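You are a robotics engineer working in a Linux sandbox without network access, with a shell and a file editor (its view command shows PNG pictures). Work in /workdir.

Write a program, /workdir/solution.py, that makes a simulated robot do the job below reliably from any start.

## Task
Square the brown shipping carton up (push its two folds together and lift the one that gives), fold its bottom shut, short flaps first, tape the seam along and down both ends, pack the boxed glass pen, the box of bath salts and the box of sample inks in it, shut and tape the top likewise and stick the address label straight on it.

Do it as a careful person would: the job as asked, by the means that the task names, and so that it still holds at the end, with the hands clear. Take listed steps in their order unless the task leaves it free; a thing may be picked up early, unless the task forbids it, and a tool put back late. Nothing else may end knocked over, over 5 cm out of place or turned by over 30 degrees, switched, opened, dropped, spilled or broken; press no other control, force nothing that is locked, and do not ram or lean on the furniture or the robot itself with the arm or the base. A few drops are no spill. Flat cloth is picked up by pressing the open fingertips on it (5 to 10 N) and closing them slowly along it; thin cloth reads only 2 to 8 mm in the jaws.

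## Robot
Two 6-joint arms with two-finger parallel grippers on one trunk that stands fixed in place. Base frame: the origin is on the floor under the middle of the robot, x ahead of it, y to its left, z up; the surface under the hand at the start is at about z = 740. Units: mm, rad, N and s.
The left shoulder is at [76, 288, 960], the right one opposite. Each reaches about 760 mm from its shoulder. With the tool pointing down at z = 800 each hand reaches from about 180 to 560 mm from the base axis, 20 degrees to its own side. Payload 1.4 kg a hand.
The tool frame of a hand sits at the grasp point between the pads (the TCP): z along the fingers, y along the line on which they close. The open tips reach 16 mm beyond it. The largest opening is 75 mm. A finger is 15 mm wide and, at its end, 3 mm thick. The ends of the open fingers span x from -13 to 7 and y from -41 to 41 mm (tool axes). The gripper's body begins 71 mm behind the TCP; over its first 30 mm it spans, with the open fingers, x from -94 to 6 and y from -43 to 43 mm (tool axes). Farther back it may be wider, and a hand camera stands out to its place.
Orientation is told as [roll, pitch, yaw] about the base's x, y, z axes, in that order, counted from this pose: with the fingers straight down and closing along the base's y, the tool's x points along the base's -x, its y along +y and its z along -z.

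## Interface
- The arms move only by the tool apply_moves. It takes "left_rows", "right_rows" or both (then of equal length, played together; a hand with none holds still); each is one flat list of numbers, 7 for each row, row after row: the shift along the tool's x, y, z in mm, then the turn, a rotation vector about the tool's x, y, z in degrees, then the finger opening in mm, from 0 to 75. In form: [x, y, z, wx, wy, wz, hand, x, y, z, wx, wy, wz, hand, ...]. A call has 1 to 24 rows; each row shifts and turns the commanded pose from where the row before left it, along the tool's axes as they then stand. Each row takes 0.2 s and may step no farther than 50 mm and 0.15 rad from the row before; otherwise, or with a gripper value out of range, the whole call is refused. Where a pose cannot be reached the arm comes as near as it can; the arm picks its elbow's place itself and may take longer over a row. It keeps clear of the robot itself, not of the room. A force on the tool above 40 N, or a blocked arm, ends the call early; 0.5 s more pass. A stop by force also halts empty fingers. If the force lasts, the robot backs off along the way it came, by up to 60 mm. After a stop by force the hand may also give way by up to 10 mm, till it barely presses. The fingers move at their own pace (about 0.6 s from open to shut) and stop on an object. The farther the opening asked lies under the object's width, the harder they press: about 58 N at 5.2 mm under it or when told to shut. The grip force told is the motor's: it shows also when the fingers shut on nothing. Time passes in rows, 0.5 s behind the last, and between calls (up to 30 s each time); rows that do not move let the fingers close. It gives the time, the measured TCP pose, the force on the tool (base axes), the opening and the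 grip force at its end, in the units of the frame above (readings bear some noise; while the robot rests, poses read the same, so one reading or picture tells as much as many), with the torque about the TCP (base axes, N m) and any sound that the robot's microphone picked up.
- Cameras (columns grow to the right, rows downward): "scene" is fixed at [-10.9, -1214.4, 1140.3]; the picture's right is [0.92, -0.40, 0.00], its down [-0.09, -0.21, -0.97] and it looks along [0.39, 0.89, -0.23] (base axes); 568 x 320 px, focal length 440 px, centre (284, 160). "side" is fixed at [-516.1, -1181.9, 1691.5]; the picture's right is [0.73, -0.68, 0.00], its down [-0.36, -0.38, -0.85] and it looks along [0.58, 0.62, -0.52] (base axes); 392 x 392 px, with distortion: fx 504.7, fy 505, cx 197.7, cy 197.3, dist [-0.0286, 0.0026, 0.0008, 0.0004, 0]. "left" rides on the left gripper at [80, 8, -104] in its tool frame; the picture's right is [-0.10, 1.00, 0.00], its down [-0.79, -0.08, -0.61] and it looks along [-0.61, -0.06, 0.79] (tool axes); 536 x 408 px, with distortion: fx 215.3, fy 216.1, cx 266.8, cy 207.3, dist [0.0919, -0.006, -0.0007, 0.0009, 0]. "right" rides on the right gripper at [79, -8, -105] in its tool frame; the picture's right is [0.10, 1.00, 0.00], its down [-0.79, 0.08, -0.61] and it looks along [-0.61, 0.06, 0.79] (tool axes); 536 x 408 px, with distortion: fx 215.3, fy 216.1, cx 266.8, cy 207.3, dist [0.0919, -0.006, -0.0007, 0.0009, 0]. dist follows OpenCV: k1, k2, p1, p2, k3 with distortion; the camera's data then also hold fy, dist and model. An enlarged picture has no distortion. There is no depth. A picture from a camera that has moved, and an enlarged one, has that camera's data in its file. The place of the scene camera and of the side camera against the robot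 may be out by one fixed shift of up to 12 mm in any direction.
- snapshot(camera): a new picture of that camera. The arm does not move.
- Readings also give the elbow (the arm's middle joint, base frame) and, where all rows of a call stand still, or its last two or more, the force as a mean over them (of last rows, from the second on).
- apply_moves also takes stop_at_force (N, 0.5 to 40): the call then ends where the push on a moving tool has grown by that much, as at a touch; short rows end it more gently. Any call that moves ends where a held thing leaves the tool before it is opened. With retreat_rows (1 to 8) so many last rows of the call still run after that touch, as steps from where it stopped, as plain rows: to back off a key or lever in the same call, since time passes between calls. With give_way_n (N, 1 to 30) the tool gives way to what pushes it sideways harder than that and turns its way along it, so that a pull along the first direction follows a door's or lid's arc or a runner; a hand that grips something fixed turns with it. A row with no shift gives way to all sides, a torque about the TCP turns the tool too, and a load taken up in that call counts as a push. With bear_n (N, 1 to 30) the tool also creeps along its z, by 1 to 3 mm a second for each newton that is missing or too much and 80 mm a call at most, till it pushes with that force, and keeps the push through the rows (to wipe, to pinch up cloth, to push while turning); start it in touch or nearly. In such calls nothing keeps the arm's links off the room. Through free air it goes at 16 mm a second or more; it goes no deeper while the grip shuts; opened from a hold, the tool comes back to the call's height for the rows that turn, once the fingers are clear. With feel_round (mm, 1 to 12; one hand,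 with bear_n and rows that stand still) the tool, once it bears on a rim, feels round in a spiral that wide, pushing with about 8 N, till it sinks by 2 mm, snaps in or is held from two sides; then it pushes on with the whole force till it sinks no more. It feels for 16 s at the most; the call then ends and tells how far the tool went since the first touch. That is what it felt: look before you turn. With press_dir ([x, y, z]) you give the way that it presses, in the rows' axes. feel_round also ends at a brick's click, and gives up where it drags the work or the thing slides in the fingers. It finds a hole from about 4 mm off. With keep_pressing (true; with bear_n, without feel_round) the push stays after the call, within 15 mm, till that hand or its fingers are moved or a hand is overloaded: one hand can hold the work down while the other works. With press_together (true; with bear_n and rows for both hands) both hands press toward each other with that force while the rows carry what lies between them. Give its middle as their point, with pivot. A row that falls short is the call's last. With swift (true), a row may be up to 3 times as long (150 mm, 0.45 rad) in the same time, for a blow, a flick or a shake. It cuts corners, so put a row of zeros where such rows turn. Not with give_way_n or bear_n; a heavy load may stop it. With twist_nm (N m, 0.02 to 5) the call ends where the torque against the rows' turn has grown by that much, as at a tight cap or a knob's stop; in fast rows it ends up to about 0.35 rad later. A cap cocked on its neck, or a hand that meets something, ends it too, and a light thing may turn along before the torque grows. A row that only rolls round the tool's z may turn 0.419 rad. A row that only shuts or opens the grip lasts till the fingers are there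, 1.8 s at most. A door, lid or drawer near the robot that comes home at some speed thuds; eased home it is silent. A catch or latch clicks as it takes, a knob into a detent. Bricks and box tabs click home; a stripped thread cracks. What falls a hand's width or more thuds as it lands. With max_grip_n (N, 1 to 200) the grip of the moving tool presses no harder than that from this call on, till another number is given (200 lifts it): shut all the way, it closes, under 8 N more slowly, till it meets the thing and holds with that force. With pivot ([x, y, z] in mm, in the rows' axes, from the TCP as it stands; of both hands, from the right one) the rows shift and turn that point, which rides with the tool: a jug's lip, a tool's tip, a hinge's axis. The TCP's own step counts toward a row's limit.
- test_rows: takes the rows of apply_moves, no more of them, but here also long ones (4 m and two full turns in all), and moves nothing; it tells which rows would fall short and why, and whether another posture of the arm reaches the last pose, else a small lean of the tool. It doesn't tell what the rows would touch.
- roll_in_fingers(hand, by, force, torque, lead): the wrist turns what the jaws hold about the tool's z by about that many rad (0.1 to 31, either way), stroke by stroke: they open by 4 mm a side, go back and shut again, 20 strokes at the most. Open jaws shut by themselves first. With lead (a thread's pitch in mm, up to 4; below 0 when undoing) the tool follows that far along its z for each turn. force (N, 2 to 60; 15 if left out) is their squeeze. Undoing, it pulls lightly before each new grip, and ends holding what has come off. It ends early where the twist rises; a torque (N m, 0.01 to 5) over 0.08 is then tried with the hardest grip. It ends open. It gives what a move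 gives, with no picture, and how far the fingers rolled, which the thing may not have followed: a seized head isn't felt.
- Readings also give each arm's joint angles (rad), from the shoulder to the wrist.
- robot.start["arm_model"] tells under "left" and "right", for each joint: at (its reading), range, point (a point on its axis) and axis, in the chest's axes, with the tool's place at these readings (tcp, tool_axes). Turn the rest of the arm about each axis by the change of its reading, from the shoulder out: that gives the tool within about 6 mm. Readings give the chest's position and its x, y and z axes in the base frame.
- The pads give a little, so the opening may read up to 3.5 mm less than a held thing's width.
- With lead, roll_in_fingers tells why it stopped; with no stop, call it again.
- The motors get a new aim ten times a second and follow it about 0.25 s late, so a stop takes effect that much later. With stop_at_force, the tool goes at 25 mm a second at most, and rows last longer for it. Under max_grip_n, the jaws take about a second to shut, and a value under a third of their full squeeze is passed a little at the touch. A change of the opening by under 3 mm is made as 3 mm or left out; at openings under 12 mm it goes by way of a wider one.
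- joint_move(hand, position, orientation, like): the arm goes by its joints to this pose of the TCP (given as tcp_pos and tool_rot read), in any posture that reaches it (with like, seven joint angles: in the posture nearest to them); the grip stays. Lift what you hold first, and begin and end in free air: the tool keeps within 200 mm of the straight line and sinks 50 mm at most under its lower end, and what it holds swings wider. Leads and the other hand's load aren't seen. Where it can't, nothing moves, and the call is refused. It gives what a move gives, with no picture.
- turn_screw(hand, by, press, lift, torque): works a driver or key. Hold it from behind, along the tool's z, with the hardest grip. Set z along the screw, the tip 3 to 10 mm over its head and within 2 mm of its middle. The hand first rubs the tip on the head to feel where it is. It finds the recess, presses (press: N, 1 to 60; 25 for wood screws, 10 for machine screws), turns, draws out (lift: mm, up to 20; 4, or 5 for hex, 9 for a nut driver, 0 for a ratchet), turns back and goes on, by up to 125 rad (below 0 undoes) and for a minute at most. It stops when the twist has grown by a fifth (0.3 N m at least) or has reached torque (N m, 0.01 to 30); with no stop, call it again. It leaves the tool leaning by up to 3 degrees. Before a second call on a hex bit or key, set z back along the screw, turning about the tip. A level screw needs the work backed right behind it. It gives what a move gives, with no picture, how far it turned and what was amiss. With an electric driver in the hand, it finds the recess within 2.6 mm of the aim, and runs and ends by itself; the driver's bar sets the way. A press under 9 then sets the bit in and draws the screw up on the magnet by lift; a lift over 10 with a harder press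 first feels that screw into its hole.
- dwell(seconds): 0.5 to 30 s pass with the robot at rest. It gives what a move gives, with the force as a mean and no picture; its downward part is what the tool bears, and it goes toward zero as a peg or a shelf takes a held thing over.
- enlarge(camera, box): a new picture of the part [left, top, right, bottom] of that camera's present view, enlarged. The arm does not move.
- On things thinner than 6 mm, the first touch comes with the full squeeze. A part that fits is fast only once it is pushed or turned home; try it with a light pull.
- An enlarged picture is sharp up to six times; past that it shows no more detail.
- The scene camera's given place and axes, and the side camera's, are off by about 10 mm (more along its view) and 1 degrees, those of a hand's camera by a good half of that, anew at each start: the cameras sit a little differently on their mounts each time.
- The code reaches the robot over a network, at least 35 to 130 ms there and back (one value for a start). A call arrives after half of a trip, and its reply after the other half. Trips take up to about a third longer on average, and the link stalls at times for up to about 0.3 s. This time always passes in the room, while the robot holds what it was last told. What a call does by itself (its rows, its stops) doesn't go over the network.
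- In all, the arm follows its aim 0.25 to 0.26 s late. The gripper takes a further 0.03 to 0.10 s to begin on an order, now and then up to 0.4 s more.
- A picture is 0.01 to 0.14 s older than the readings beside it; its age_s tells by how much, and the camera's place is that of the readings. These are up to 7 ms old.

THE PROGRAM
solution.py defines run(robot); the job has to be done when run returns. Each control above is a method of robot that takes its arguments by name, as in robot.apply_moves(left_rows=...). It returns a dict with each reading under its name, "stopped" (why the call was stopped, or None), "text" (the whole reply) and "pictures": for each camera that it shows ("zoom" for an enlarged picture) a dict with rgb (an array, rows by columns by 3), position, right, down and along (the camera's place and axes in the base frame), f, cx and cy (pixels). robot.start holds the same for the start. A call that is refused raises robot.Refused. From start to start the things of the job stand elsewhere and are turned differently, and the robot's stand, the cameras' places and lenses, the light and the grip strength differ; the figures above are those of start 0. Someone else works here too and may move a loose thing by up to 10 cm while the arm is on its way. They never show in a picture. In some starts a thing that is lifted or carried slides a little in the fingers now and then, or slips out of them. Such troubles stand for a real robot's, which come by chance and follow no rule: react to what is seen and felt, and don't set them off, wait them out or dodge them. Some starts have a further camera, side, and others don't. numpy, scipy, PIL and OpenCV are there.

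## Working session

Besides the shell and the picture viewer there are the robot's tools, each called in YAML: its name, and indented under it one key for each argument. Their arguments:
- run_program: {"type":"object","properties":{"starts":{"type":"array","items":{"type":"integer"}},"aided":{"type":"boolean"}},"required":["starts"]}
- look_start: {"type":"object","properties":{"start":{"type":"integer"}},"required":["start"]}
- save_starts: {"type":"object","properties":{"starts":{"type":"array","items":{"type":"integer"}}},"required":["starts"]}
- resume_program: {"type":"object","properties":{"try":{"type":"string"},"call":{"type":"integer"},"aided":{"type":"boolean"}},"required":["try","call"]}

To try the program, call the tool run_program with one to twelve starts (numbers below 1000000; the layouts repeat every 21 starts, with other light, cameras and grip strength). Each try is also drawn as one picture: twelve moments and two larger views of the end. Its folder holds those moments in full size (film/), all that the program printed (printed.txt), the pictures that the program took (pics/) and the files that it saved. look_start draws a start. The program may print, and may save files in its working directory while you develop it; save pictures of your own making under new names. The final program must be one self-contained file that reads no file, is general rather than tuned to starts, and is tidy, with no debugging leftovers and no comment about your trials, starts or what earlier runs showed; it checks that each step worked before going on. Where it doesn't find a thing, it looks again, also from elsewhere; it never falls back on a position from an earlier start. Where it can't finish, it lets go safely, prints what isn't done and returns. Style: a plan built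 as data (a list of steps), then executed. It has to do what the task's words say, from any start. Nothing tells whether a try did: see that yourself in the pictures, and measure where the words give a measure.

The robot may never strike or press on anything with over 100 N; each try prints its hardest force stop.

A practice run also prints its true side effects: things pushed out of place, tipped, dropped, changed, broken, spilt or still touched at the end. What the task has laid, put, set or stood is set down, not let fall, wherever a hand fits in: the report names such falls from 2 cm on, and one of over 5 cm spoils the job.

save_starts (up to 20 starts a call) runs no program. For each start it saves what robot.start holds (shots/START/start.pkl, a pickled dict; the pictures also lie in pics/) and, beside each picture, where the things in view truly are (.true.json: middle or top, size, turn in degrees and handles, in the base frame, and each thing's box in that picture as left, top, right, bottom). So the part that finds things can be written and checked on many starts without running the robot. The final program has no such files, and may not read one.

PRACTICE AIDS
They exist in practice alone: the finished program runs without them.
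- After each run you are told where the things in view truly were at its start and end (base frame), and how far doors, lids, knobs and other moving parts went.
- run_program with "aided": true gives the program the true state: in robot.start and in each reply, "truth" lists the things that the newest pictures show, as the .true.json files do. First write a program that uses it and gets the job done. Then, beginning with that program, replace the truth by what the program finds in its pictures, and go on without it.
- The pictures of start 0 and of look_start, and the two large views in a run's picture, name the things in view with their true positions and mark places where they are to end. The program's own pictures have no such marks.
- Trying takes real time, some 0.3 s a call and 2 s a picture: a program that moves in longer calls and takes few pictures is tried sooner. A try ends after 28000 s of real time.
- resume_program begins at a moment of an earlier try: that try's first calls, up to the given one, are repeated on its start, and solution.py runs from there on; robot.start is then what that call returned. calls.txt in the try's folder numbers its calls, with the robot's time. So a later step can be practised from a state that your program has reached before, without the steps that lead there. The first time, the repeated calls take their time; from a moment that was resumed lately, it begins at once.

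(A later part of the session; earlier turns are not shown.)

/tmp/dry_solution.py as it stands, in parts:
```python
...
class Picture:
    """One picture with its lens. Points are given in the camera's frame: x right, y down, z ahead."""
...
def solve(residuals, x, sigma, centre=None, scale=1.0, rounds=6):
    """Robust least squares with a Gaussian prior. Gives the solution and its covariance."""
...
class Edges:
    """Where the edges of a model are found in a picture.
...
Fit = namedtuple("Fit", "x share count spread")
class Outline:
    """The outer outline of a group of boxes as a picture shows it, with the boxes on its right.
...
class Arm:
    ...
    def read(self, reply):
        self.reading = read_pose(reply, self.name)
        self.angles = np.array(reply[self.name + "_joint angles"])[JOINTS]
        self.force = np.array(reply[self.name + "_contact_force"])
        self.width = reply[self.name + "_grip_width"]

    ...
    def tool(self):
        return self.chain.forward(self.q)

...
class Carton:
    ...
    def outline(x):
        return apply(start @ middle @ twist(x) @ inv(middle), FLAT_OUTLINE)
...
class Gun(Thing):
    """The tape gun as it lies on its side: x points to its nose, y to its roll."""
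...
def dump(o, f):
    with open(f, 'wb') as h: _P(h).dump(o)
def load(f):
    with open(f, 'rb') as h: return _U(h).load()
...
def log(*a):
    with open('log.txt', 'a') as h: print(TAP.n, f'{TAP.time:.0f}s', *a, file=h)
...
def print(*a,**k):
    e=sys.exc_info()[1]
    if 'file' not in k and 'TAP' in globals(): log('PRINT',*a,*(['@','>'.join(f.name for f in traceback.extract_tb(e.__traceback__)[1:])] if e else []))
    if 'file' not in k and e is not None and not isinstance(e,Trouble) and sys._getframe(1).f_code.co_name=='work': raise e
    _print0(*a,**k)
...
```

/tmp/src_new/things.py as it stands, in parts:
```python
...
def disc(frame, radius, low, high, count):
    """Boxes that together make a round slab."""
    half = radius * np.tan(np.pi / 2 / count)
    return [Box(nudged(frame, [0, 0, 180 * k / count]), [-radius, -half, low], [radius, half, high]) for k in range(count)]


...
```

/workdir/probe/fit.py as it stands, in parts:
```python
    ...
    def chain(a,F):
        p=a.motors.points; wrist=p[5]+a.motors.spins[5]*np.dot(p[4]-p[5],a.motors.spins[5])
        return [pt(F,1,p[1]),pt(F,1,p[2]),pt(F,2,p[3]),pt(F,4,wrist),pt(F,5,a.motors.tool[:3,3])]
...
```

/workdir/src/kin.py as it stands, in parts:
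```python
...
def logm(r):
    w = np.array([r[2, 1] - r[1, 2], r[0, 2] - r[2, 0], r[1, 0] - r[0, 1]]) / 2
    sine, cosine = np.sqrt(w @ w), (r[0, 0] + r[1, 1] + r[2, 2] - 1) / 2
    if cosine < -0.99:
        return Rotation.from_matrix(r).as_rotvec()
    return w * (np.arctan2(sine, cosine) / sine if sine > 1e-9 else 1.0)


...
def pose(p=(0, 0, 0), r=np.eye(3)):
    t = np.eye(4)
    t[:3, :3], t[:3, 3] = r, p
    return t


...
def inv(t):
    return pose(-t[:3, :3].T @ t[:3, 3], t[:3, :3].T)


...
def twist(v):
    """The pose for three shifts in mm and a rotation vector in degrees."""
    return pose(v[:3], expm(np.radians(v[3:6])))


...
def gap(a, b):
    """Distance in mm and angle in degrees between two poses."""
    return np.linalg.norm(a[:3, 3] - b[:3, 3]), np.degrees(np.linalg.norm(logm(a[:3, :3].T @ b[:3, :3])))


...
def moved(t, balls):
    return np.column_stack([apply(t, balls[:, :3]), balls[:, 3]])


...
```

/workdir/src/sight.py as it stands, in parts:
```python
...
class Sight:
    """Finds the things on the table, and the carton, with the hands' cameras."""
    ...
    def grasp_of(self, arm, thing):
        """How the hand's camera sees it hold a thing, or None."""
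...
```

```bash
cd /workdir && cat > tools/gunfit.py <<'EOF'
# chains of in-hand measurements of the gun, redone with variants; cached pictures
import sys
exec(open('/workdir/tools/lib.py').read())
from multiprocessing import Pool
gun=Gun()
def chains(d):
    out=[]; zero={int(l.split()[0]) for l in open(d+'/log.txt') if '  grasp0 tape' in l}
    for f in sorted(glob.glob(d+'/cases/*_grasp.pkl')):
        c=load(f)
        if c['name']!='tape gun': continue
        n=int(f[-14:-10]); c['n']=n; c['p']=load(f'{d}/looks/{c["looks"][0]:04d}.pkl')
        if n in zero: out.append([])
        if out: out[-1].append(c)
    return out
class R:
    def __init__(s,p): s.p=p
    def look(s,arm): return s.p
def redo(chain,grasp_of):
    gun.grasp=chain[0]['before']; gun.seen_grasp=None; res=[]
    for c in chain:
        c['p'].likes={}
        g=grasp_of(Sight(R(c['p'])),None,gun); old=gun.grasp if gun.seen_grasp is None else gun.seen_grasp
        d=None if g is None else inv(g)@old
        res.append(None if g is None else np.r_[d[[0,2],3],np.degrees(logm(d[:3,:3]))[1]])
        if c is chain[0]: gun.seen_grasp=g
        elif g is not None and gun.seen_grasp is not None and not np.less(gap(g,gun.seen_grasp),(2.5,1.5)).all(): gun.seen_grasp=g
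    return res
exec(open('/tmp/variants.py').read())
def one(d):
    return [(d[14:],[c['n'] for c in ch],ch[0]['before'][0,0]<0 if False else bool(abs(ch[0]['before'][0,3]+34)<6),{k:redo(ch,v) for k,v in V.items()}) for ch in chains(d)]
if __name__=='__main__':
    with Pool(2) as p: rows=[r for rs in p.map(one,[d for pat in sys.argv[1:] for d in sorted(glob.glob('/workdir/runs/'+pat))]) for r in rs]
    pickle.dump(rows,open('/tmp/gunrows.pkl','wb'))
    for k in V:
      for nose in (True,False):
        firsts=[r[3][k][0] for r in rows if r[2]==nose]; later=[x for r in rows if r[2]==nose and r[3][k][0] is not None for x in r[3][k][1:]]
        f=np.array([x for x in firsts if x is not None]); l=np.array([x for x in later if x is not None])
        print(k,'nose' if nose else 'tail','first unseen',sum(x is None for x in firsts),'/',len(firsts),'median',np.median(f,0).round(1),'mad',np.median(np.abs(f-np.median(f,0)),0).round(2),'| later unseen',sum(x is None for x in later),'/',len(later),'median',np.median(l,0).round(2),'p50',np.percentile(np.abs(l),50,0).round(2),'p85',np.percentile(np.abs(l),85,0).round(2))
    for r in rows:
        for i,n in enumerate(r[1]):
            xs=[r[3][k][i] for k in V]
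            if r[2] and i and any(x is None or np.abs(x).max()>3.5 for x in xs): print(r[0],n,*[str(None if x is None else x.round(1).tolist()).ljust(22) for x in xs])
EOF
cat > /tmp/variants.py <<'EOF'
_like=Picture.like
def like(self,colour):
    if colour=='lit red' and colour not in self.likes:
        b=self.brightness; local=cv2.GaussianBlur(b,(0,0),6)
        self.likes[colour]=(_like(self,'red')*np.clip(1+(b-local+0.15)/0.5,0,1)).astype(np.float32)
    return self.likes[colour] if colour in self.likes else _like(self,colour)
Picture.like=like
def lit(self,arm,thing):
    thing.colour='lit red'
    try: return Sight.grasp_of(self,arm,thing)
    finally: thing.colour='red'
V={'now':Sight.grasp_of,'lit':lit}
EOF
OMP_NUM_THREADS=1 timeout 570 python3 tools/gunfit.py '10[1356]_*'
```

```text
now nose first unseen 3 / 63 median [ 0.8 -1.  -1.3] mad [0.9 0.5 0.3] | later unseen 3 / 166 median [-0.1 -1.3 -1.1] p50 [0.3 1.4 1.1] p85 [0.7 2.1 1.6]
now tail first unseen 14 / 44 median [-1.8  1.  -0.4] mad [0.7 1.1 0.1] | later unseen 0 / 30 median [-0.7  0.6  0. ] p50 [0.7 0.6 0.1] p85 [1.6 1.3 0.4]
lit nose first unseen 6 / 63 median [ 0.7  0.3 -1.6] mad [0.8 0.5 0.6] | later unseen 0 / 157 median [-0.  -0.4 -0.8] p50 [0.1 0.9 0.8] p85 [0.3 1.8 1.5]
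lit tail first unseen 16 / 44 median [-1.7  1.1 -0.4] mad [0.7 1.  0.1] | later unseen 0 / 28 median [-0.5  0.6  0.1] p50 [0.5 0.6 0.1] p85 [1.6 1.4 0.4]
101_start105 919 None                   [4.0, 0.4, -2.3]      
101_start107 436 [6.7, -3.8, -5.0]      [6.8, -4.2, -5.4]     
101_start112 835 [0.1, -1.7, -1.1]      None                  
101_start112 837 [-0.1, -1.7, -0.8]     None                  
101_start122 410 [3.7, 0.7, -1.5]       [4.1, 2.1, -1.2]      
101_start99 909 [-0.7, -1.4, -1.6]     [-2.7, -14.0, -11.8]  
103_start131 848 [0.7, -4.2, -9.3]      [0.7, -8.2, -12.4]    
103_start145 384 [11.0, 1.4, -4.4]      [11.2, 1.6, -4.6]     
105_start200 888 [1.1, 3.6, -0.2]       [0.6, 1.4, -2.1]      
105_start200 931 [0.9, 1.4, -3.2]       [-1.5, -5.7, -12.0]   
105_start211 977 [0.3, -2.6, -1.6]      None                  
105_start211 1022 [-0.5, -1.4, -1.6]     None                  
106_start200 322 [-0.6, -0.2, -0.8]     None                  
106_start200 325 [2.6, 6.9, 1.0]        None                  
106_start200 369 [0.6, -0.8, 0.9]       None                  
106_start200 871 None                   [4.6, 1.5, -1.9]      
106_start200 917 [5.0, 2.1, -1.3]       [-0.0, 0.1, 0.1]      
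106_start215 781 [-3.5, -11.8, -11.2]   [0.2, 0.4, 0.4]       
106_start215 807 [2.3, 5.5, 5.1]        [-0.1, -0.3, -0.3]    
106_start216 772 [0.5, 3.2, -2.0]       [0.5, 0.7, -4.0]      
106_start217 836 [-1.5, -6.4, -5.6]     [0.2, -1.5, -1.2]     
106_start217 882 None                   [0.0, 0.8, 0.3]       
```

```bash
cd /workdir && grep -n "fit_outline" src/*.py | cut -c1-170; sed -n 1,50p src/things.py; cat > /tmp/variants.py <<'EOF'
def fit2(pictures, shapes, spread, others=(), searches=(9, 5, 3)):
    x = np.zeros(len(spread))
    for search in searches:
        outlines = [(colour, Outline(picture, boxes, others, search)) for picture in pictures for colour, boxes in shapes(x).items()]
        found = [Edges(o.picture, o.picture.like(colour), o.segments, search, 0.06, hidden=o.hidden) for colour, o in outlines]
        def residuals(x):
            corners = {colour: np.vstack([box.corners() for box in boxes]) for colour, boxes in shapes(x).items()}
            return np.concatenate([edges.residuals(outline.moved(corners[colour])) for (colour, outline), edges in zip(outlines, found)])
        x, covariance = solve(residuals, x, spread, scale=search / 3, rounds=3)
    count = (np.abs(residuals(x)) < 2.5).sum()
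    fit2.last=(outlines,found,residuals(x))
    return Fit(x, count / max(sum(edges.expected.sum() for edges in found), 1), count, np.sqrt(np.diag(covariance)))
def both(frame,r1=36.2,r2=54,z2=23,n=12): return {'red':disc(frame@pose([38,9,0]),r1,25,26,n),'card':disc(frame@pose([38,9,0]),r2,z2-1,z2,n)}
EOF
cat > /tmp/cal.py <<'EOF'
import sys; sys.argv=sys.argv[:1]
exec(open('/workdir/tools/gunfit.py').read().split("def one(d)")[0])
for d in sorted(glob.glob('/workdir/runs/10[56]_*'))[:10]:
    for ch in chains(d):
        if abs(ch[0]['before'][0,3]+34)>6: continue
        for c in ch[:3:2]:
            p=c['p']; g=ch[0]['before']; x0=np.zeros(9)
            for _ in range(2):
                fit=fit2([p],lambda x:both(p.tool@twist((x0+x)[:6])@inv(g),36.2+(x0+x)[6],54+(x0+x)[7],23+(x0+x)[8]),[2,1,2,.5,1,.5,1,1,1],(),(9,5,3)); x0=x0+fit.x
            o,f,r=fit2.last
            print(d[14:],c['n'],x0.round(1),round(fit.share,2),[(len(e.index),e.expected.sum()) for e in f],round(float(np.median(np.abs(r))),2))
        break
EOF
OMP_NUM_THREADS=1 python3 /tmp/cal.py | sed 's/np.int64//g'
```

```text
src/fit.py:135:def fit_outline(pictures, colour, shape, spread, others=(), searches=(9, 5, 3)):
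src/sight.py:50:        return frame, fit_outline(pictures, "white", lambda x: board_face(nudged(frame, x)), [15, 15, 5], searches=(12, 6, 3))
src/sight.py:75:    fit = fit_outline(pictures, thing.colour, lambda x: thing.marks(frame @ twist(x)), [15, 15, 5, 1, 1, 10],
src/sight.py:92:        fit = fit_outline([picture], thing.colour, lambda x: thing.marks(frame @ grasp @ twist(x) @ inv(grasp)),
src/sight.py:120:    fit = fit_outline(pictures, "card", lambda x: varied(carton, x).boxes(), spread, others)
# ----------------------------------------------------------------------------------------------------------------------
# Loose things
# ----------------------------------------------------------------------------------------------------------------------


class Thing:
    """A loose thing. Its frame lies in its middle, with x along it and z up as it lies on the table.

    Its grasp is the pose of the tool that holds it, in its frame."""

    yaws = np.arange(0, 180, 15)

    def __init__(self, name, colour, parts, weight, width, squeeze):
        self.name, self.colour, self.parts = name, colour, np.array(parts, float)
        self.weight, self.width, self.squeeze = weight, width, squeeze
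        self.size = self.parts[:, 1].max(axis=0) - self.parts[:, 0].min(axis=0)
        self.frame = self.grasp = self.seen_grasp = self.home = None

    def boxes(self, frame):
        return [Box(frame, low, high) for low, high in self.parts]

    def marks(self, frame):
        """The parts that have its colour."""
        return self.boxes(frame)

    def shades(self, frame):
        """Other parts of it, which may hide those."""
        return []

    def balls(self):
        return np.vstack([box.balls(24) for box in self.boxes(np.eye(4))])

    def span(self, frames, way):
        """For frames of it, how far it stretches along a direction."""
        return np.abs(way @ frames[..., :3, :3]) @ self.size

    def lying(self, x, y, yaw):
        return flat(x, y, yaw, TABLE - self.parts[:, 0, 2].min())


def boxed(name, colour, size, weight):
    return Thing(name, colour, [[np.multiply(size, -0.5), np.multiply(size, 0.5)]], weight, size[1], 15)


class Gun(Thing):
    """The tape gun as it lies on its side: x points to its nose, y to its roll."""

    yaws = np.arange(0, 360, 15)

    def __init__(self):
105_start200 326 [ 0.7  0.1  0.2 -0.2 -0.7  0.3 -0.1  0.1  1. ] 1.0 [(44, (44)), (29, (29))] 0.31
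105_start200 331 [ 0.9  0.4  0.8  0.  -0.6  0.1  0.1 -0.2  1. ] 0.93 [(44, (44)), (29, (30))] 0.47
105_start201 377 [ 2.2 -0.7 -0.3 -0.1  0.2 -0.1 -0.4  0.2  0.3] 1.0 [(38, (38)), (27, (27))] 0.33
105_start201 382 [ 2.1 -0.5  0.   0.3 -0.3 -0.   0.1 -0.2  0.9] 0.91 [(37, (37)), (22, (27))] 0.42
105_start207 327 [ 0.1  0.2 -0.3  0.2 -0.6  0.1 -0.1  0.3  1.2] 1.0 [(41, (41)), (27, (27))] 0.28
105_start207 332 [-0.2 -0.2  0.7  0.2 -0.2  0.3 -0.1 -0.2  1.4] 0.99 [(41, (42)), (28, (28))] 0.46
105_start209 355 [-0.   0.4 -0.7 -0.2 -1.  -0.3 -0.2  0.6  0. ] 0.97 [(46, (46)), (29, (31))] 0.5
105_start209 360 [ 0.   0.8  0.6  0.5 -0.4 -0.4  0.4 -0.2  0.8] 0.88 [(39, (41)), (28, (28))] 0.39
105_start211 419 [ 0.8  0.2 -0.7  0.4 -0.4 -0.3  0.2  0.3  1.4] 0.87 [(44, (44)), (28, (32))] 0.6
105_start211 423 [ 1.   0.2 -0.3  0.5 -0.3 -0.3  0.4 -0.   1.1] 0.93 [(43, (44)), (30, (32))] 0.49
105_start213 321 [ 0.9 -1.3 -1.2  0.1 -0.5 -0.4 -0.3  0.1  0.7] 1.0 [(43, (43)), (30, (30))] 0.43
105_start213 326 [ 0.7 -1.6 -0.3  0.2 -0.3 -0.3  0.2 -0.6  1.5] 1.0 [(43, (43)), (31, (31))] 0.42
106_start200 320 [ 2.5 -0.6  0.5  0.1 -0.6 -0.  -0.3 -0.4  0.9] 0.96 [(43, (43)), (31, (31))] 0.37
106_start200 325 [0. 0. 0. 0. 0. 0. 0. 0. 0.] 0.0 [(0, (41)), (0, (28))] nan
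106_start201 378 [-0.3  0.1 -0.7 -0.1 -0.1 -0.  -0.3  0.5  0.3] 1.0 [(35, (35)), (22, (22))] 0.38
106_start201 383 [-0.6 -0.2 -0.3  0.3 -0.2  0.3  0.2  0.   0.6] 0.86 [(35, (36)), (17, (22))] 0.44
106_start214 375 [ 0.2 -0.5 -1.   0.2 -0.4 -0.  -0.1  0.2  1.2] 0.92 [(38, (38)), (22, (25))] 0.56
106_start214 379 [ 0.7 -0.4 -0.8  0.   0.2 -0.2  0.1 -0.   0.8] 0.94 [(38, (38)), (25, (25))] 0.46
106_start215 357 [ 0.8 -0.9 -1.1  0.2 -0.9 -0.5 -0.2  0.2  1. ] 0.94 [(39, (39)), (24, (27))] 0.45
106_start215 362 [ 0.6 -1.2 -0.3  0.1 -0.6 -0.4  0.  -0.4  1.4] 0.97 [(39, (39)), (27, (27))] 0.7
numpy/_core/fromnumeric.py:3860: RuntimeWarning: Mean of empty slice.
  return _methods._mean(a, axis=axis, dtype=dtype,
numpy/_core/_methods.py:144: RuntimeWarning: invalid value encountered in scalar divide
  ret = ret.dtype.type(ret / rcount)
```

```bash
cd /workdir && ls && wc -l src/*.py && cat src/taping.py
```

```text
build.sh
dev
exp
pics
probe
runs
shots
solution.py
src
src_old_055
src_old_056
src_old_059
src_old_077
src_old_089
src_old_096
src_old_099
src_old_101
src_old_103
src_old_104
src_old_105
start0
surveys
tools
   259 src/arm.py
   151 src/calib.py
   113 src/cam.py
   171 src/carrying.py
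   103 src/carton.py
   147 src/fit.py
   391 src/handling.py
   489 src/job.py
   256 src/kin.py
   100 src/label.py
    68 src/packing.py
   403 src/rig.py
   279 src/sight.py
   123 src/taping.py
    94 src/things.py
  3147 total
# ----------------------------------------------------------------------------------------------------------------------
# Taping a seam
# ----------------------------------------------------------------------------------------------------------------------

ROLLER, ROLLER_RADIUS = np.array([142, -49.5, 0]), 12.0
WALL_REACH, TAIL = LENGTH / 2 + BOARD + ROLLER_RADIUS, 44.0
DRAG = 0.9                                                        # N with which the running tape holds the gun back
Strip = namedtuple("Strip", "seam grasp start hold brace slopes")


def gun_at(seam, along_it, above, slope):
    """The gun's frame with its roller's axle at a place by the seam and its handle raised by a slope in degrees."""
    turned = seam[:3, :3] @ axes(-Y, X) @ rot(Z, -slope)
    return pose(apply(seam, [along_it, 0, above]) - turned @ ROLLER, turned)


def blade_reach(slope):
    """Where along the seam the roller is when the gun leans on the left wall with its blade."""
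    return -LENGTH / 2 - BOARD - max(ROLLER_RADIUS, 25.5 * np.sin(np.radians(slope)) - 10 * np.cos(np.radians(slope)))


STATIONS = [(WALL_REACH + 30, -TAIL), (WALL_REACH, -TAIL), (WALL_REACH, 0), (100, 12), (50, 12),
            (0, 12), (-50, 12), (-100, 12), (-WALL_REACH, 0), (-WALL_REACH, -TAIL), (blade_reach(50), -TAIL)]


class Taping:
    """The right hand draws the gun up the right wall, along the seam and down the left wall; the left holds the carton."""

    def __init__(self, rig, hands):
        self.rig, self.hands = rig, hands

    def plan(self, shut, grasp):
        """How to tape this carton with the gun in this grasp, or None."""
        rig, seam = self.rig, seam_of(shut)
        scene = dict(ignore=("carton", "table"), touched=[shut.boxes()] * 5, thrust=-15 * Z)
        slopes = np.array([0, 10, 20, 30, 36, 50, 60, 70, 80, 90])
        layers = [[gun_at(seam, *station, slope) @ grasp for slope in slopes] for station in STATIONS]
        costs, best = np.zeros((len(STATIONS), len(slopes))), None
        costs[:3, :-1] = costs[3, :-3] = costs[10, slopes != 50] = np.inf
        for finish in slopes[2:5]:
            costs[7:10] = np.where(slopes == finish, 0, np.inf)
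            gun = rig.plan(rig.right, layers, costs, np.abs(slopes[:, None] - slopes) < 35, ignore=("carton", "arm"), grip=22)
            if gun is None:
                continue
            for spot in ([-40, 0, 0], [-50, 30, 0], [-50, 62, 0]):
                points = apply(seam, spot) + np.outer([25, 0, 0, 0, 0], Z)
                with rig.right.supposing(push=rig.right.bend_for(gun.qs[7], -5 * Z - DRAG * seam[:3, 0], apply(inv(grasp), ROLLER))):
                    brace = rig.plan(rig.left, **fingertip_layers(points, np.tile(Z, (5, 1)), 52), **scene, others=gun.qs[[7, 7, 8, 9, 10]], grip=0)
                if brace and (best is None or gun.cost + brace.cost + spot[1] / 10 < best[0]):
                    best = gun.cost + brace.cost + spot[1] / 10, gun, brace
        if best is None:
            return None
        _, gun, brace = best
        turns, links, leans = paired_turns([0, 180], np.arange(-56, 57, 8))
        faces = np.array([seam @ pose([-55, 0, above], axes(-Y, X)) for above in (60, 30, 0, 0, 28)])
        hold = rig.plan(rig.left, faces[:, None] @ touching(0 * Y, Y, turns), ((np.abs(leans) - 40) / 25) ** 2, links, **scene,
                        others=gun.qs[[0, 0, 2, 4, 4]], grip=75)
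        return hold and Strip(seam, grasp, gun.qs[0], hold, brace, slopes[gun.picks])

    def roll(self, seam, grasp, keys, **options):
        """Takes the roller through places, each with the gun's slope and its push along the seam and upward.

        Gives where the roller has got to, by the seam."""
        arm, at = self.rig.right, apply(inv(grasp), ROLLER)
        self.rig.straight({arm: [gun_at(seam, *key[:3]) @ grasp for key in keys]},
                          {arm: [seam[:3, :3] @ [key[3], 0, key[4]] for key in keys]}, at=at, **{"step": 8, **options})
        self.note("roller", keys[-1], apply(inv(seam) @ arm.tool, at))
        return apply(inv(seam) @ arm.tool, at)

    def stick(self, roll):
        """Presses the roller on the right wall until tape is heard to come off the roll. Gives the push that it took."""
        for push in (-5, -6.5, -8):
            self.rig.heard = ""
            roll([(WALL_REACH, -TAIL - 8, 90, push, 0), (WALL_REACH, -TAIL, 90, push, 0)], rows=4)
            if "rip" in self.rig.heard:
                return push
        raise Trouble("the tape does not stick")

    def tape(self, strip, shut):
        rig, (seam, grasp, _, hold, brace, slopes) = self.rig, strip
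        left, right, lengthwise = rig.left, rig.right, seam[:3, 0]
        roll = partial(self.roll, seam, grasp)
        self.hands.expect(shut)
        self.hands.go_to({left: hold}, {left: 75})
        rig.straight({left: [hold.poses[1], blend(hold.poses[1], hold.poses[2], 0.5), hold.poses[2]]}, {left: np.outer([-2, -8, -14], Z)}, rows=4)
        self.hands.place_carton(shut)
        rig.fingers({left: 44})

        roll([(WALL_REACH + 8, -TAIL - 8, 90, 0, 0)])
        rig.settle(right, at=apply(inv(grasp), ROLLER))
        rig.straight({left: hold.poses[2]}, {left: -15 * Z + 2.5 * lengthwise}, rows=2)
        roll([(WALL_REACH, -TAIL - 8, 90, 0, 0)], rows=3)
        push = self.stick(roll)
        wall = roll([(WALL_REACH, -14, 90, push, 0)], step=5)[0]
        climbed = (roll([(WALL_REACH, above, 90, push, 0)], rows=2) for above in range(-4, 21, 4))
        reached = first((along_it for along_it, _, above in climbed if along_it < wall - 7 and above > 4), "the roller does not come up on to the carton")
        on_top = [(min(along_it, reached), above, slope, -DRAG, -6) for (along_it, above), slope in zip(STATIONS[3:8], slopes[3:8])]
        roll(on_top[:2], rows=4)
        rig.straight({left: hold.poses[3:]}, rows=3)
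        rig.park(left)
        roll(on_top[2:])

        slope = slopes[9]
        self.hands.go_to({left: brace})
        rig.straight({left: brace.poses[[1, 1]]}, {left: [0 * Z, -15 * Z - 2 * lengthwise]}, rows=4)
        self.note("braced")
        if not any(roll([(along_it, 12, slope, -2 * DRAG, -4.5)], rows=2)[2] < 3 for along_it in range(-108, -160, -5)):
            raise Trouble("the roller does not go over the carton's edge")
        above = next((above for above in (-8, -14, -20) if roll([(-WALL_REACH, above, slope, 1, 0)], rows=2)[2] < -6), -26)
        roll([(-WALL_REACH, above - 3, slope, 5, 0), (-WALL_REACH, above - 10, slope, 5, 0)], rows=4)
        roll([(-WALL_REACH, -TAIL - 4, slope, 5, 0)], step=5)
        rig.heard = ""
        for slope in (46, 52, 58):
            roll([(blade_reach(slope), -TAIL - 4, slope, 3, 0)], degrees=3)
            if "snap" in rig.heard:
                break
        roll([(blade_reach(slope) - 8, -TAIL - 4, slope, 0, 0)], rows=3)
        rig.straight({left: brace.poses[[1, 0]]}, rows=3)
        rig.park(left)
        for off in (40, 80, 130):
            if "snap" not in rig.heard:
                roll([(-WALL_REACH - off, -TAIL - 4, 72, 0, 0)], degrees=4)
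        rig.straight({right: shifted(right.target, 70 * Z - 25 * lengthwise)})
```

```bash
cd /workdir && cat src/sight.py
```

```text
# ----------------------------------------------------------------------------------------------------------------------
# Finding things in pictures
# ----------------------------------------------------------------------------------------------------------------------

TABLE_SIZE = np.array([700.0, 1300])
AREAS = [("left", (250, 550), (-50, 420)), ("left", (450, 780), (-120, 380)), ("right", (250, 600), (-780, -420)),
         ("right", (450, 800), (-780, -250)), ("right", (250, 700), (-450, 0))]


def across(frames, length, offs):
    """For each offset along the frames' x, and each frame, points of a line along the frame's y."""
    points = frames[:, None] @ np.array([[off, y, 0, 1] for off in offs for y in np.linspace(0, length, 60)])[..., None]
    return points[..., :3, 0].reshape(len(frames), len(offs), -1, 3).swapaxes(0, 1)


def front_contrast(picture, frames):
    """How much greyer it is behind each of these lines than before it."""
    points = across(frames, 1200, (-7, 7))
    before, behind = sample(cv2.blur(picture.like("grey"), (3, 3)), picture.pixels(points))
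    return (np.clip(behind - before, -0.4, 0.4) * picture.shows(points).all(axis=0)).sum(axis=1)


def side_contrast(picture, frames, inward):
    """How much the colour changes across each of these lines, where there is bare table on their inner side."""
    points = across(frames, 600, inward * np.array([-7, 7, 30]))
    pixels, colours = picture.pixels(points), cv2.blur(np.log(picture.colour), (3, 3))
    bare = sample(picture.like("grey"), pixels[1:]).prod(axis=0) * picture.shows(points[:2]).all(axis=0)
    steps = [np.clip(np.subtract(*sample(channel, pixels[:2])), -0.1, 0.1) for channel in np.moveaxis(colours, -1, 0)]
    return np.abs((steps * bare).sum(axis=2)).sum(axis=0)


def find_table(pictures, nearest):
    """The frame at the near right corner of the table, on which something lies at this distance ahead."""
    fronts = np.array([flat(x, -250, yaw) @ pose(-650 * Y) for x in np.arange(120, nearest + 25, 4) for yaw in np.arange(-3.2, 3.3, 0.8)])
    front = fronts[sum(front_contrast(picture, fronts) for picture in pictures).argmax()]
    corners = np.array([front @ pose(Y * y) for y in np.arange(-160, 161, 5)])
    sides = sum(side_contrast(picture, corners @ flat(0, y, -90, 0), inward) for picture in pictures for y, inward in ((0, -1), (TABLE_SIZE[1], 1)))
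    return corners[sides.argmax()]


def board_face(frame):
    return [Box(frame @ pose(r=rot(Y, 28)), [0, -210, 0], [3, 210, 300])]


def find_board(pictures, table):
    """The frame in the middle of the foot of the board with the instructions, or None."""
    def fitted(aside):
        frames = [nudged(table, [ahead, TABLE_SIZE[1] / 2 + aside, yaw]) for ahead in (330, 450, 570) for yaw in (-6, 0, 6)]
        frame = sweep(pictures, "white", board_face, frames, 60, 15)
        return frame, fit_outline(pictures, "white", lambda x: board_face(nudged(frame, x)), [15, 15, 5], searches=(12, 6, 3))

    frame, fit = max(map(fitted, (-135, 0, 135)), key=lambda found: found[1].count)
    return nudged(frame, fit.x) if fit.share > 0.5 and fit.count > 100 else None


def room_boxes(table, board):
    """The board with its stand, and the wall beyond the table's left edge."""
    return [Box(board @ pose(r=rot(Y, 28)), [-6, -218, -20], [40, 218, 310]), Box(board, [90, -218, 0], [300, 218, 200]),
            Box(table, [-600, TABLE_SIZE[1] + 70, -700], [900, 1700, 1300])]


def best_views(pictures, points, count=2):
    """The pictures that show most of these points from nearest."""
    def worth(picture):
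        return picture.shows(points).mean() ** 2 / np.linalg.norm(points.mean(axis=0) - picture.frame[:3, 3])
    return [picture for picture in sorted(pictures, key=worth, reverse=True)[:count] if worth(picture) > 0]


def refined(thing, pictures, frame, others=()):
    """Where a thing lies that is expected within 15 mm of a frame, or None. It may seem a little raised, as the arms sag."""
    pictures = best_views(pictures, np.vstack([box.corners() for box in thing.marks(frame)[-2:]]))
    if not pictures:
        return None
    frame = sweep(pictures, thing.colour, thing.marks, [nudged(frame, [0, 0, yaw]) for yaw in (0, -5, 5, -10, 10)], 12, 4)
    fit = fit_outline(pictures, thing.colour, lambda x: thing.marks(frame @ twist(x)), [15, 15, 5, 1, 1, 10],
                      [*others, *thing.shades(frame)], (12, 9, 5, 3))
    sure = fit.share > 0.72 and fit.count > 20 and fit.spread[:2].max() < 6 and fit.spread[5] < 2.5
    return frame @ twist(fit.x * [1, 1, 1, 0, 0, 1]) if sure else None


def found_near(thing, pictures, frame, reach, others=()):
    """Where a thing lies that may be turned in any way, within so many mm of a frame, or None."""
    views = best_views(pictures, frame[:3, 3] + SIGNS * [reach, reach, 0], 3)
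    frame = sweep(views, thing.colour, thing.marks, [nudged(frame, [0, 0, yaw]) for yaw in thing.yaws], reach, 10)
    return refined(thing, pictures, frame, others)


def fit_grasp(picture, thing, grasp):
    """The grasp, near to this one, in which a hand's picture shows the thing that it holds; or None."""
    for _ in range(2):
        frame = picture.tool @ inv(grasp)
        fit = fit_outline([picture], thing.colour, lambda x: thing.marks(frame @ grasp @ twist(x) @ inv(grasp)),
                          [4, 1, 4, 0.5, 2.5, 0.5], thing.shades(frame), (7, 4, 3))
        grasp = grasp @ inv(twist(fit.x))
    return grasp if fit.share > 0.8 and fit.count > 12 else None


def patches(picture, colour, height, others):
    """The patches of a colour that may be things with their tops at this height, as their numbers of pixels and their middles."""
    mask = (picture.like(colour) > (0.85 if colour == "white" else 0.6)) & ~picture.hidden
    _, _, stats, middles = cv2.connectedComponentsWithStats(mask.astype(np.uint8))
    counts, middles, eye = stats[:, cv2.CC_STAT_AREA], picture.on_plane(np.nan_to_num(middles), height), picture.frame[:3, 3]
    areas = counts * (((middles - eye) @ picture.frame[:3, 2]) / picture.focal[0]) ** 2
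    good = (counts > 50) & (areas > 700) & (areas < 22000) & np.all([box.entry(eye, middles - eye) > 1.3 for box in others], axis=0)
    return list(zip(counts[good], middles[good]))


def varied(carton, x):
    """The carton shifted on the table, turned, sheared and with its flaps bent, by the numbers in x."""
    result = carton.copy(corner=carton.corner + x[3]).at(carton.site + x[:3])
    result.flaps = {flap: angle + by for (flap, angle), by in zip(carton.flaps.items(), x[4:])}
    return result


def fit_carton(pictures, carton, others):
    """Lays the carton's outline on pictures, beginning with its uncreased flaps straight. Gives the carton and the fit."""
    carton = Carton(carton.frame, carton.corner, {flap: angle * (not -6 < angle < 20) for flap, angle in carton.flaps.items()})
    loose = 4.0 if carton.corner > 8 else 0.1
    spread = [15, 15, 6, 2 * loose, *(loose if angle < 70 else 0.1 for angle in carton.flaps.values())]
    fit = fit_outline(pictures, "card", lambda x: varied(carton, x).boxes(), spread, others)
    return varied(carton, fit.x), fit


def flap_angle(pictures, carton, flap, expected):
    """The angle at which the free edges of a flap lie best on edges in the pictures, and whether they show well there."""
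    angles, half = np.arange(-20, 111, 1.5), (WIDTH if flap[0] in SHORT_WALLS else LENGTH) / 2 - 3
    rim = [[x, 0, FLAP] for x in np.linspace(6 - half, half - 6, 14)] + [[x, 0, z] for x in (-half, half) for z in np.linspace(30, FLAP - 4, 7)]
    points, onward = np.array([[apply(carton.flap(*flap, angle), rim + step) for angle in angles] for step in (0 * Z, np.repeat([X, Z], 14, axis=0))])
    others, scores = [box for name, box in carton.panels().items() if name != flap], 0
    for picture in pictures:
        eye, pixels = picture.frame[:3, 3], picture.pixels(points)
        shown = picture.shows(points) & ~np.any([box.entry(eye, points - eye) < 0.98 for box in others], axis=0)
        across = unit(picture.pixels(onward) - pixels)[..., None, ::-1] * [-1, 1]
        profiles = sample(cv2.GaussianBlur(picture.brightness, (0, 0), 0.7), pixels[..., None, :] + np.c_[-3:4] * across)
        scores += np.where(shown, np.minimum(np.abs(np.diff(profiles)).max(axis=-1) / 0.3, 1), 0.33).mean(axis=1) / len(pictures)
    best = (gaussian_filter1d(scores, 1) + 0.05 * np.exp(-((angles - expected) / 10) ** 2)).argmax()
    return angles[best], scores[best] > 0.42


class Sight:
    """Finds the things on the table, and the carton, with the hands' cameras."""

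    def __init__(self, rig):
        self.rig, self.table = rig, None

    def on_table(self, points, margin=0.0):
        local = apply(inv(self.table), points)[..., :2]
        return ((local > margin) & (local < TABLE_SIZE - margin)).all(axis=-1)

    def place(self, thing, frame):
        thing.frame = frame
        self.rig.obstacles[thing.name] = thing.boxes(frame)

    def scan(self, hand, xs, ys):
        """A picture of a part of the table."""
        points = np.array([[x, y, TABLE + 20] for x in np.linspace(*xs, 4) for y in np.linspace(*ys, 4)])
        return self.rig.watch(getattr(self.rig, hand), points, (280, 480), (45, 90))

    def spot(self, thing, pictures):
        """Searches pictures for a thing anywhere on the table. Gives its frame, or None."""
        found = [patch for picture in pictures for patch in patches(picture, thing.colour, TABLE + thing.size[2], self.rig.obstacles["room"])]
        tried = []
        for _, near in sorted(found, key=lambda patch: -patch[0]):
            if len(tried) < 5 and self.on_table(near, -30) and all(np.linalg.norm(near - place) > 50 for place in tried):
                tried.append(near)
                frame = found_near(thing, pictures, thing.lying(*near[:2], 0), max(0.35 * thing.size[0], 50), self.rig.besides(thing.name, "unseen"))
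                if frame is not None:
                    return frame
        return None

    def search(self, thing, pictures=()):
        """Finds a thing in these pictures or else in new ones, first of the place where it was."""
        areas = AREAS * 2
        if thing.frame is not None:
            x, y = thing.frame[:2, 3]
            areas = [("left" if y > -100 else "right", (x - 130, x + 130), (y - 130, y + 130))] * 2 + AREAS
        frame = self.spot(thing, pictures)
        if frame is None:
            frame = first((self.spot(thing, [self.scan(*area)]) for area in areas), f"the {thing.name} is not found")
        self.place(thing, frame)

    def relook(self, arm, thing):
        """Looks at a thing from where the hand is. Tells whether it lies where it was thought to."""
        before, pictures = thing.frame, [self.rig.look(arm)]
        frame = refined(thing, pictures, thing.lying(*before[:2, 3], heading(before[:, 0])), self.rig.besides(thing.name, "unseen"))
        if frame is None:
            self.search(thing, pictures)
        else:
            self.place(thing, frame)
        distance, angle = gap(before, thing.frame)
        return frame is not None and distance < 7 and angle < 5

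    def inspect(self, arm, thing):
        """Looks at a thing from above."""
        self.rig.watch(arm, thing.marks(thing.frame)[0].corners(), (150, 230), (55, 85))
        self.relook(arm, thing)

    def grasp_of(self, arm, thing):
        """How the hand's camera sees it hold a thing, or None."""
        picture, grasp = self.rig.look(arm), thing.grasp if thing.seen_grasp is None else thing.seen_grasp
        found = fit_grasp(picture, thing, grasp)
        if found is None and thing.seen_grasp is not None:
            frames = [picture.tool @ pose(r=rot(Y, angle)) @ inv(grasp) for angle in (0, -6, 6, -12, 12, -20, 20)]
            frame = sweep([picture], thing.colour, thing.marks, frames, 21, 3, picture.tool[:3, [0, 2]].T)
            found = fit_grasp(picture, thing, inv(frame) @ picture.tool)
        return found

    def carton_in(self, pictures, guesses):
        """The carton as these pictures show it, or None. It is taken to be much like one of the guesses."""
        others, best = self.rig.besides("carton"), (0.7, None)
        for reach, step, yaws in ((20, 5, range(-6, 7, 3)), (140, 14, range(-42, 43, 7))):
            for guess in guesses:
                frames = [guess.at(guess.site + [0, 0, yaw]).frame for yaw in yaws]
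                frame = sweep(pictures, "card", lambda frame: guess.copy(frame).boxes(), frames, reach, step)
                carton, fit = fit_carton(pictures, guess.copy(frame), others)
                if fit.count > 60 and fit.share > best[0]:
                    best = fit.share, carton
                if best[0] > 0.88:
                    break
            if best[1]:
                return best[1]
        return None

    def measure(self, guesses, flaps=()):
        """The carton, with the angles of these flaps, as a picture of each hand's camera shows it near the first guess; or None."""
        found = None
        for farther in (0, 50, 110):
            pictures = [self.rig.watch(arm, guesses[0].corners(), (290 + farther, 400 + farther), (40, 75)) for arm in self.rig.arms]
            carton = self.carton_in(pictures, guesses)
            if carton:
                found, sure = carton, {}
                for flap in flaps:
                    carton.flaps[flap], sure[flap] = flap_angle(pictures, carton, flap, guesses[0].flaps[flap])
                if all(sure.values()):
                    break
        return found

    def strays(self, guesses):
        """Searches one part of the table after another for a carton like the guesses, and gives the sites at which one shows."""
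        for hand, xs, ys in AREAS:
            with self.rig.without(carton=[Box(self.table, [0, 0, 0], [*TABLE_SIZE, HEIGHT + FLAP])]):
                pictures = [self.scan(hand, xs, ys)]
            frames = [guesses[0].at([np.mean(xs), np.mean(ys), yaw]).frame for yaw in range(-90, 90, 10)]
            site = guesses[0].copy(sweep(pictures, "card", lambda frame: guesses[0].copy(frame).boxes(), frames, 300, 20)).site
            carton = self.carton_in(pictures, [guess.at(site) for guess in guesses])
            if carton and self.on_table(carton.frame[:3, 3]):
                self.rig.obstacles["carton"] = carton.boxes()
                yield carton.site

    def find_carton(self, guesses, flaps):
        """Finds the carton where it is expected, or else anywhere on the table."""
        elsewhere = (self.measure([guess.at(site) for guess in guesses], flaps) for site in self.strays(guesses))
        return self.measure(guesses, flaps) or first(elsewhere, "the carton is not found")

    def taped(self, carton, lenient):
        """Whether tape, which is redder than the card, runs along the whole seam and down both ends. Each hand looks at its end."""
        seam, end = seam_of(carton), LENGTH / 2 + BOARD
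        stations = np.array([[x, 0, 0] for x in np.linspace(-0.92, 0.92, 11) * end] + [[x, 0, -z] for x in (-end, end) for z in (12, 20, 28)])
        points, unseen = apply(seam, stations + np.multiply.outer([-7, 7, -48, 48], Y)[:, None]), np.ones(len(stations), bool)
        for arm in self.rig.arms:
            self.rig.park(self.rig.other(arm))
            near, bearing = arm.side * stations[:, 0] < 1, heading(-arm.side * seam[:3, 0])
            for elevations, swing in (((25, 48), 45), ((45, 62), 35), ((15, 35), 65), ((30, 70), 70)):
                picture = self.rig.watch(arm, points[:, near & unseen].reshape(-1, 3), (190, 330), elevations, (bearing - swing, bearing + swing))
                redness = sample(cv2.blur(picture.tint[..., 0], (3, 3)), picture.pixels(points))
                shown = picture.shows(points).all(axis=0) & (near | (stations[:, 2] == 0))
                unseen &= ~(shown & (redness[:2].min(axis=0) > redness[2:].mean(axis=0) + 0.045))
                if not unseen[near].any():
                    break
        return unseen.sum() <= lenient

    def inside(self, arm, thing, carton):
        """Whether a thing shows through the carton's opening."""
        picture, mouth = self.rig.look(arm), seam_of(carton)
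        v, u = np.nonzero((picture.like(thing.colour) > 0.5) & ~picture.hidden)
        if len(u) < 150:
            return False
        places = apply(inv(mouth), picture.on_plane(np.column_stack([u, v]), thing.frame[2, 3] + thing.size[2] / 2))
        return (np.abs(places[:, :2]) < [LENGTH / 2, WIDTH / 2]).all(axis=1).sum() > 150
```

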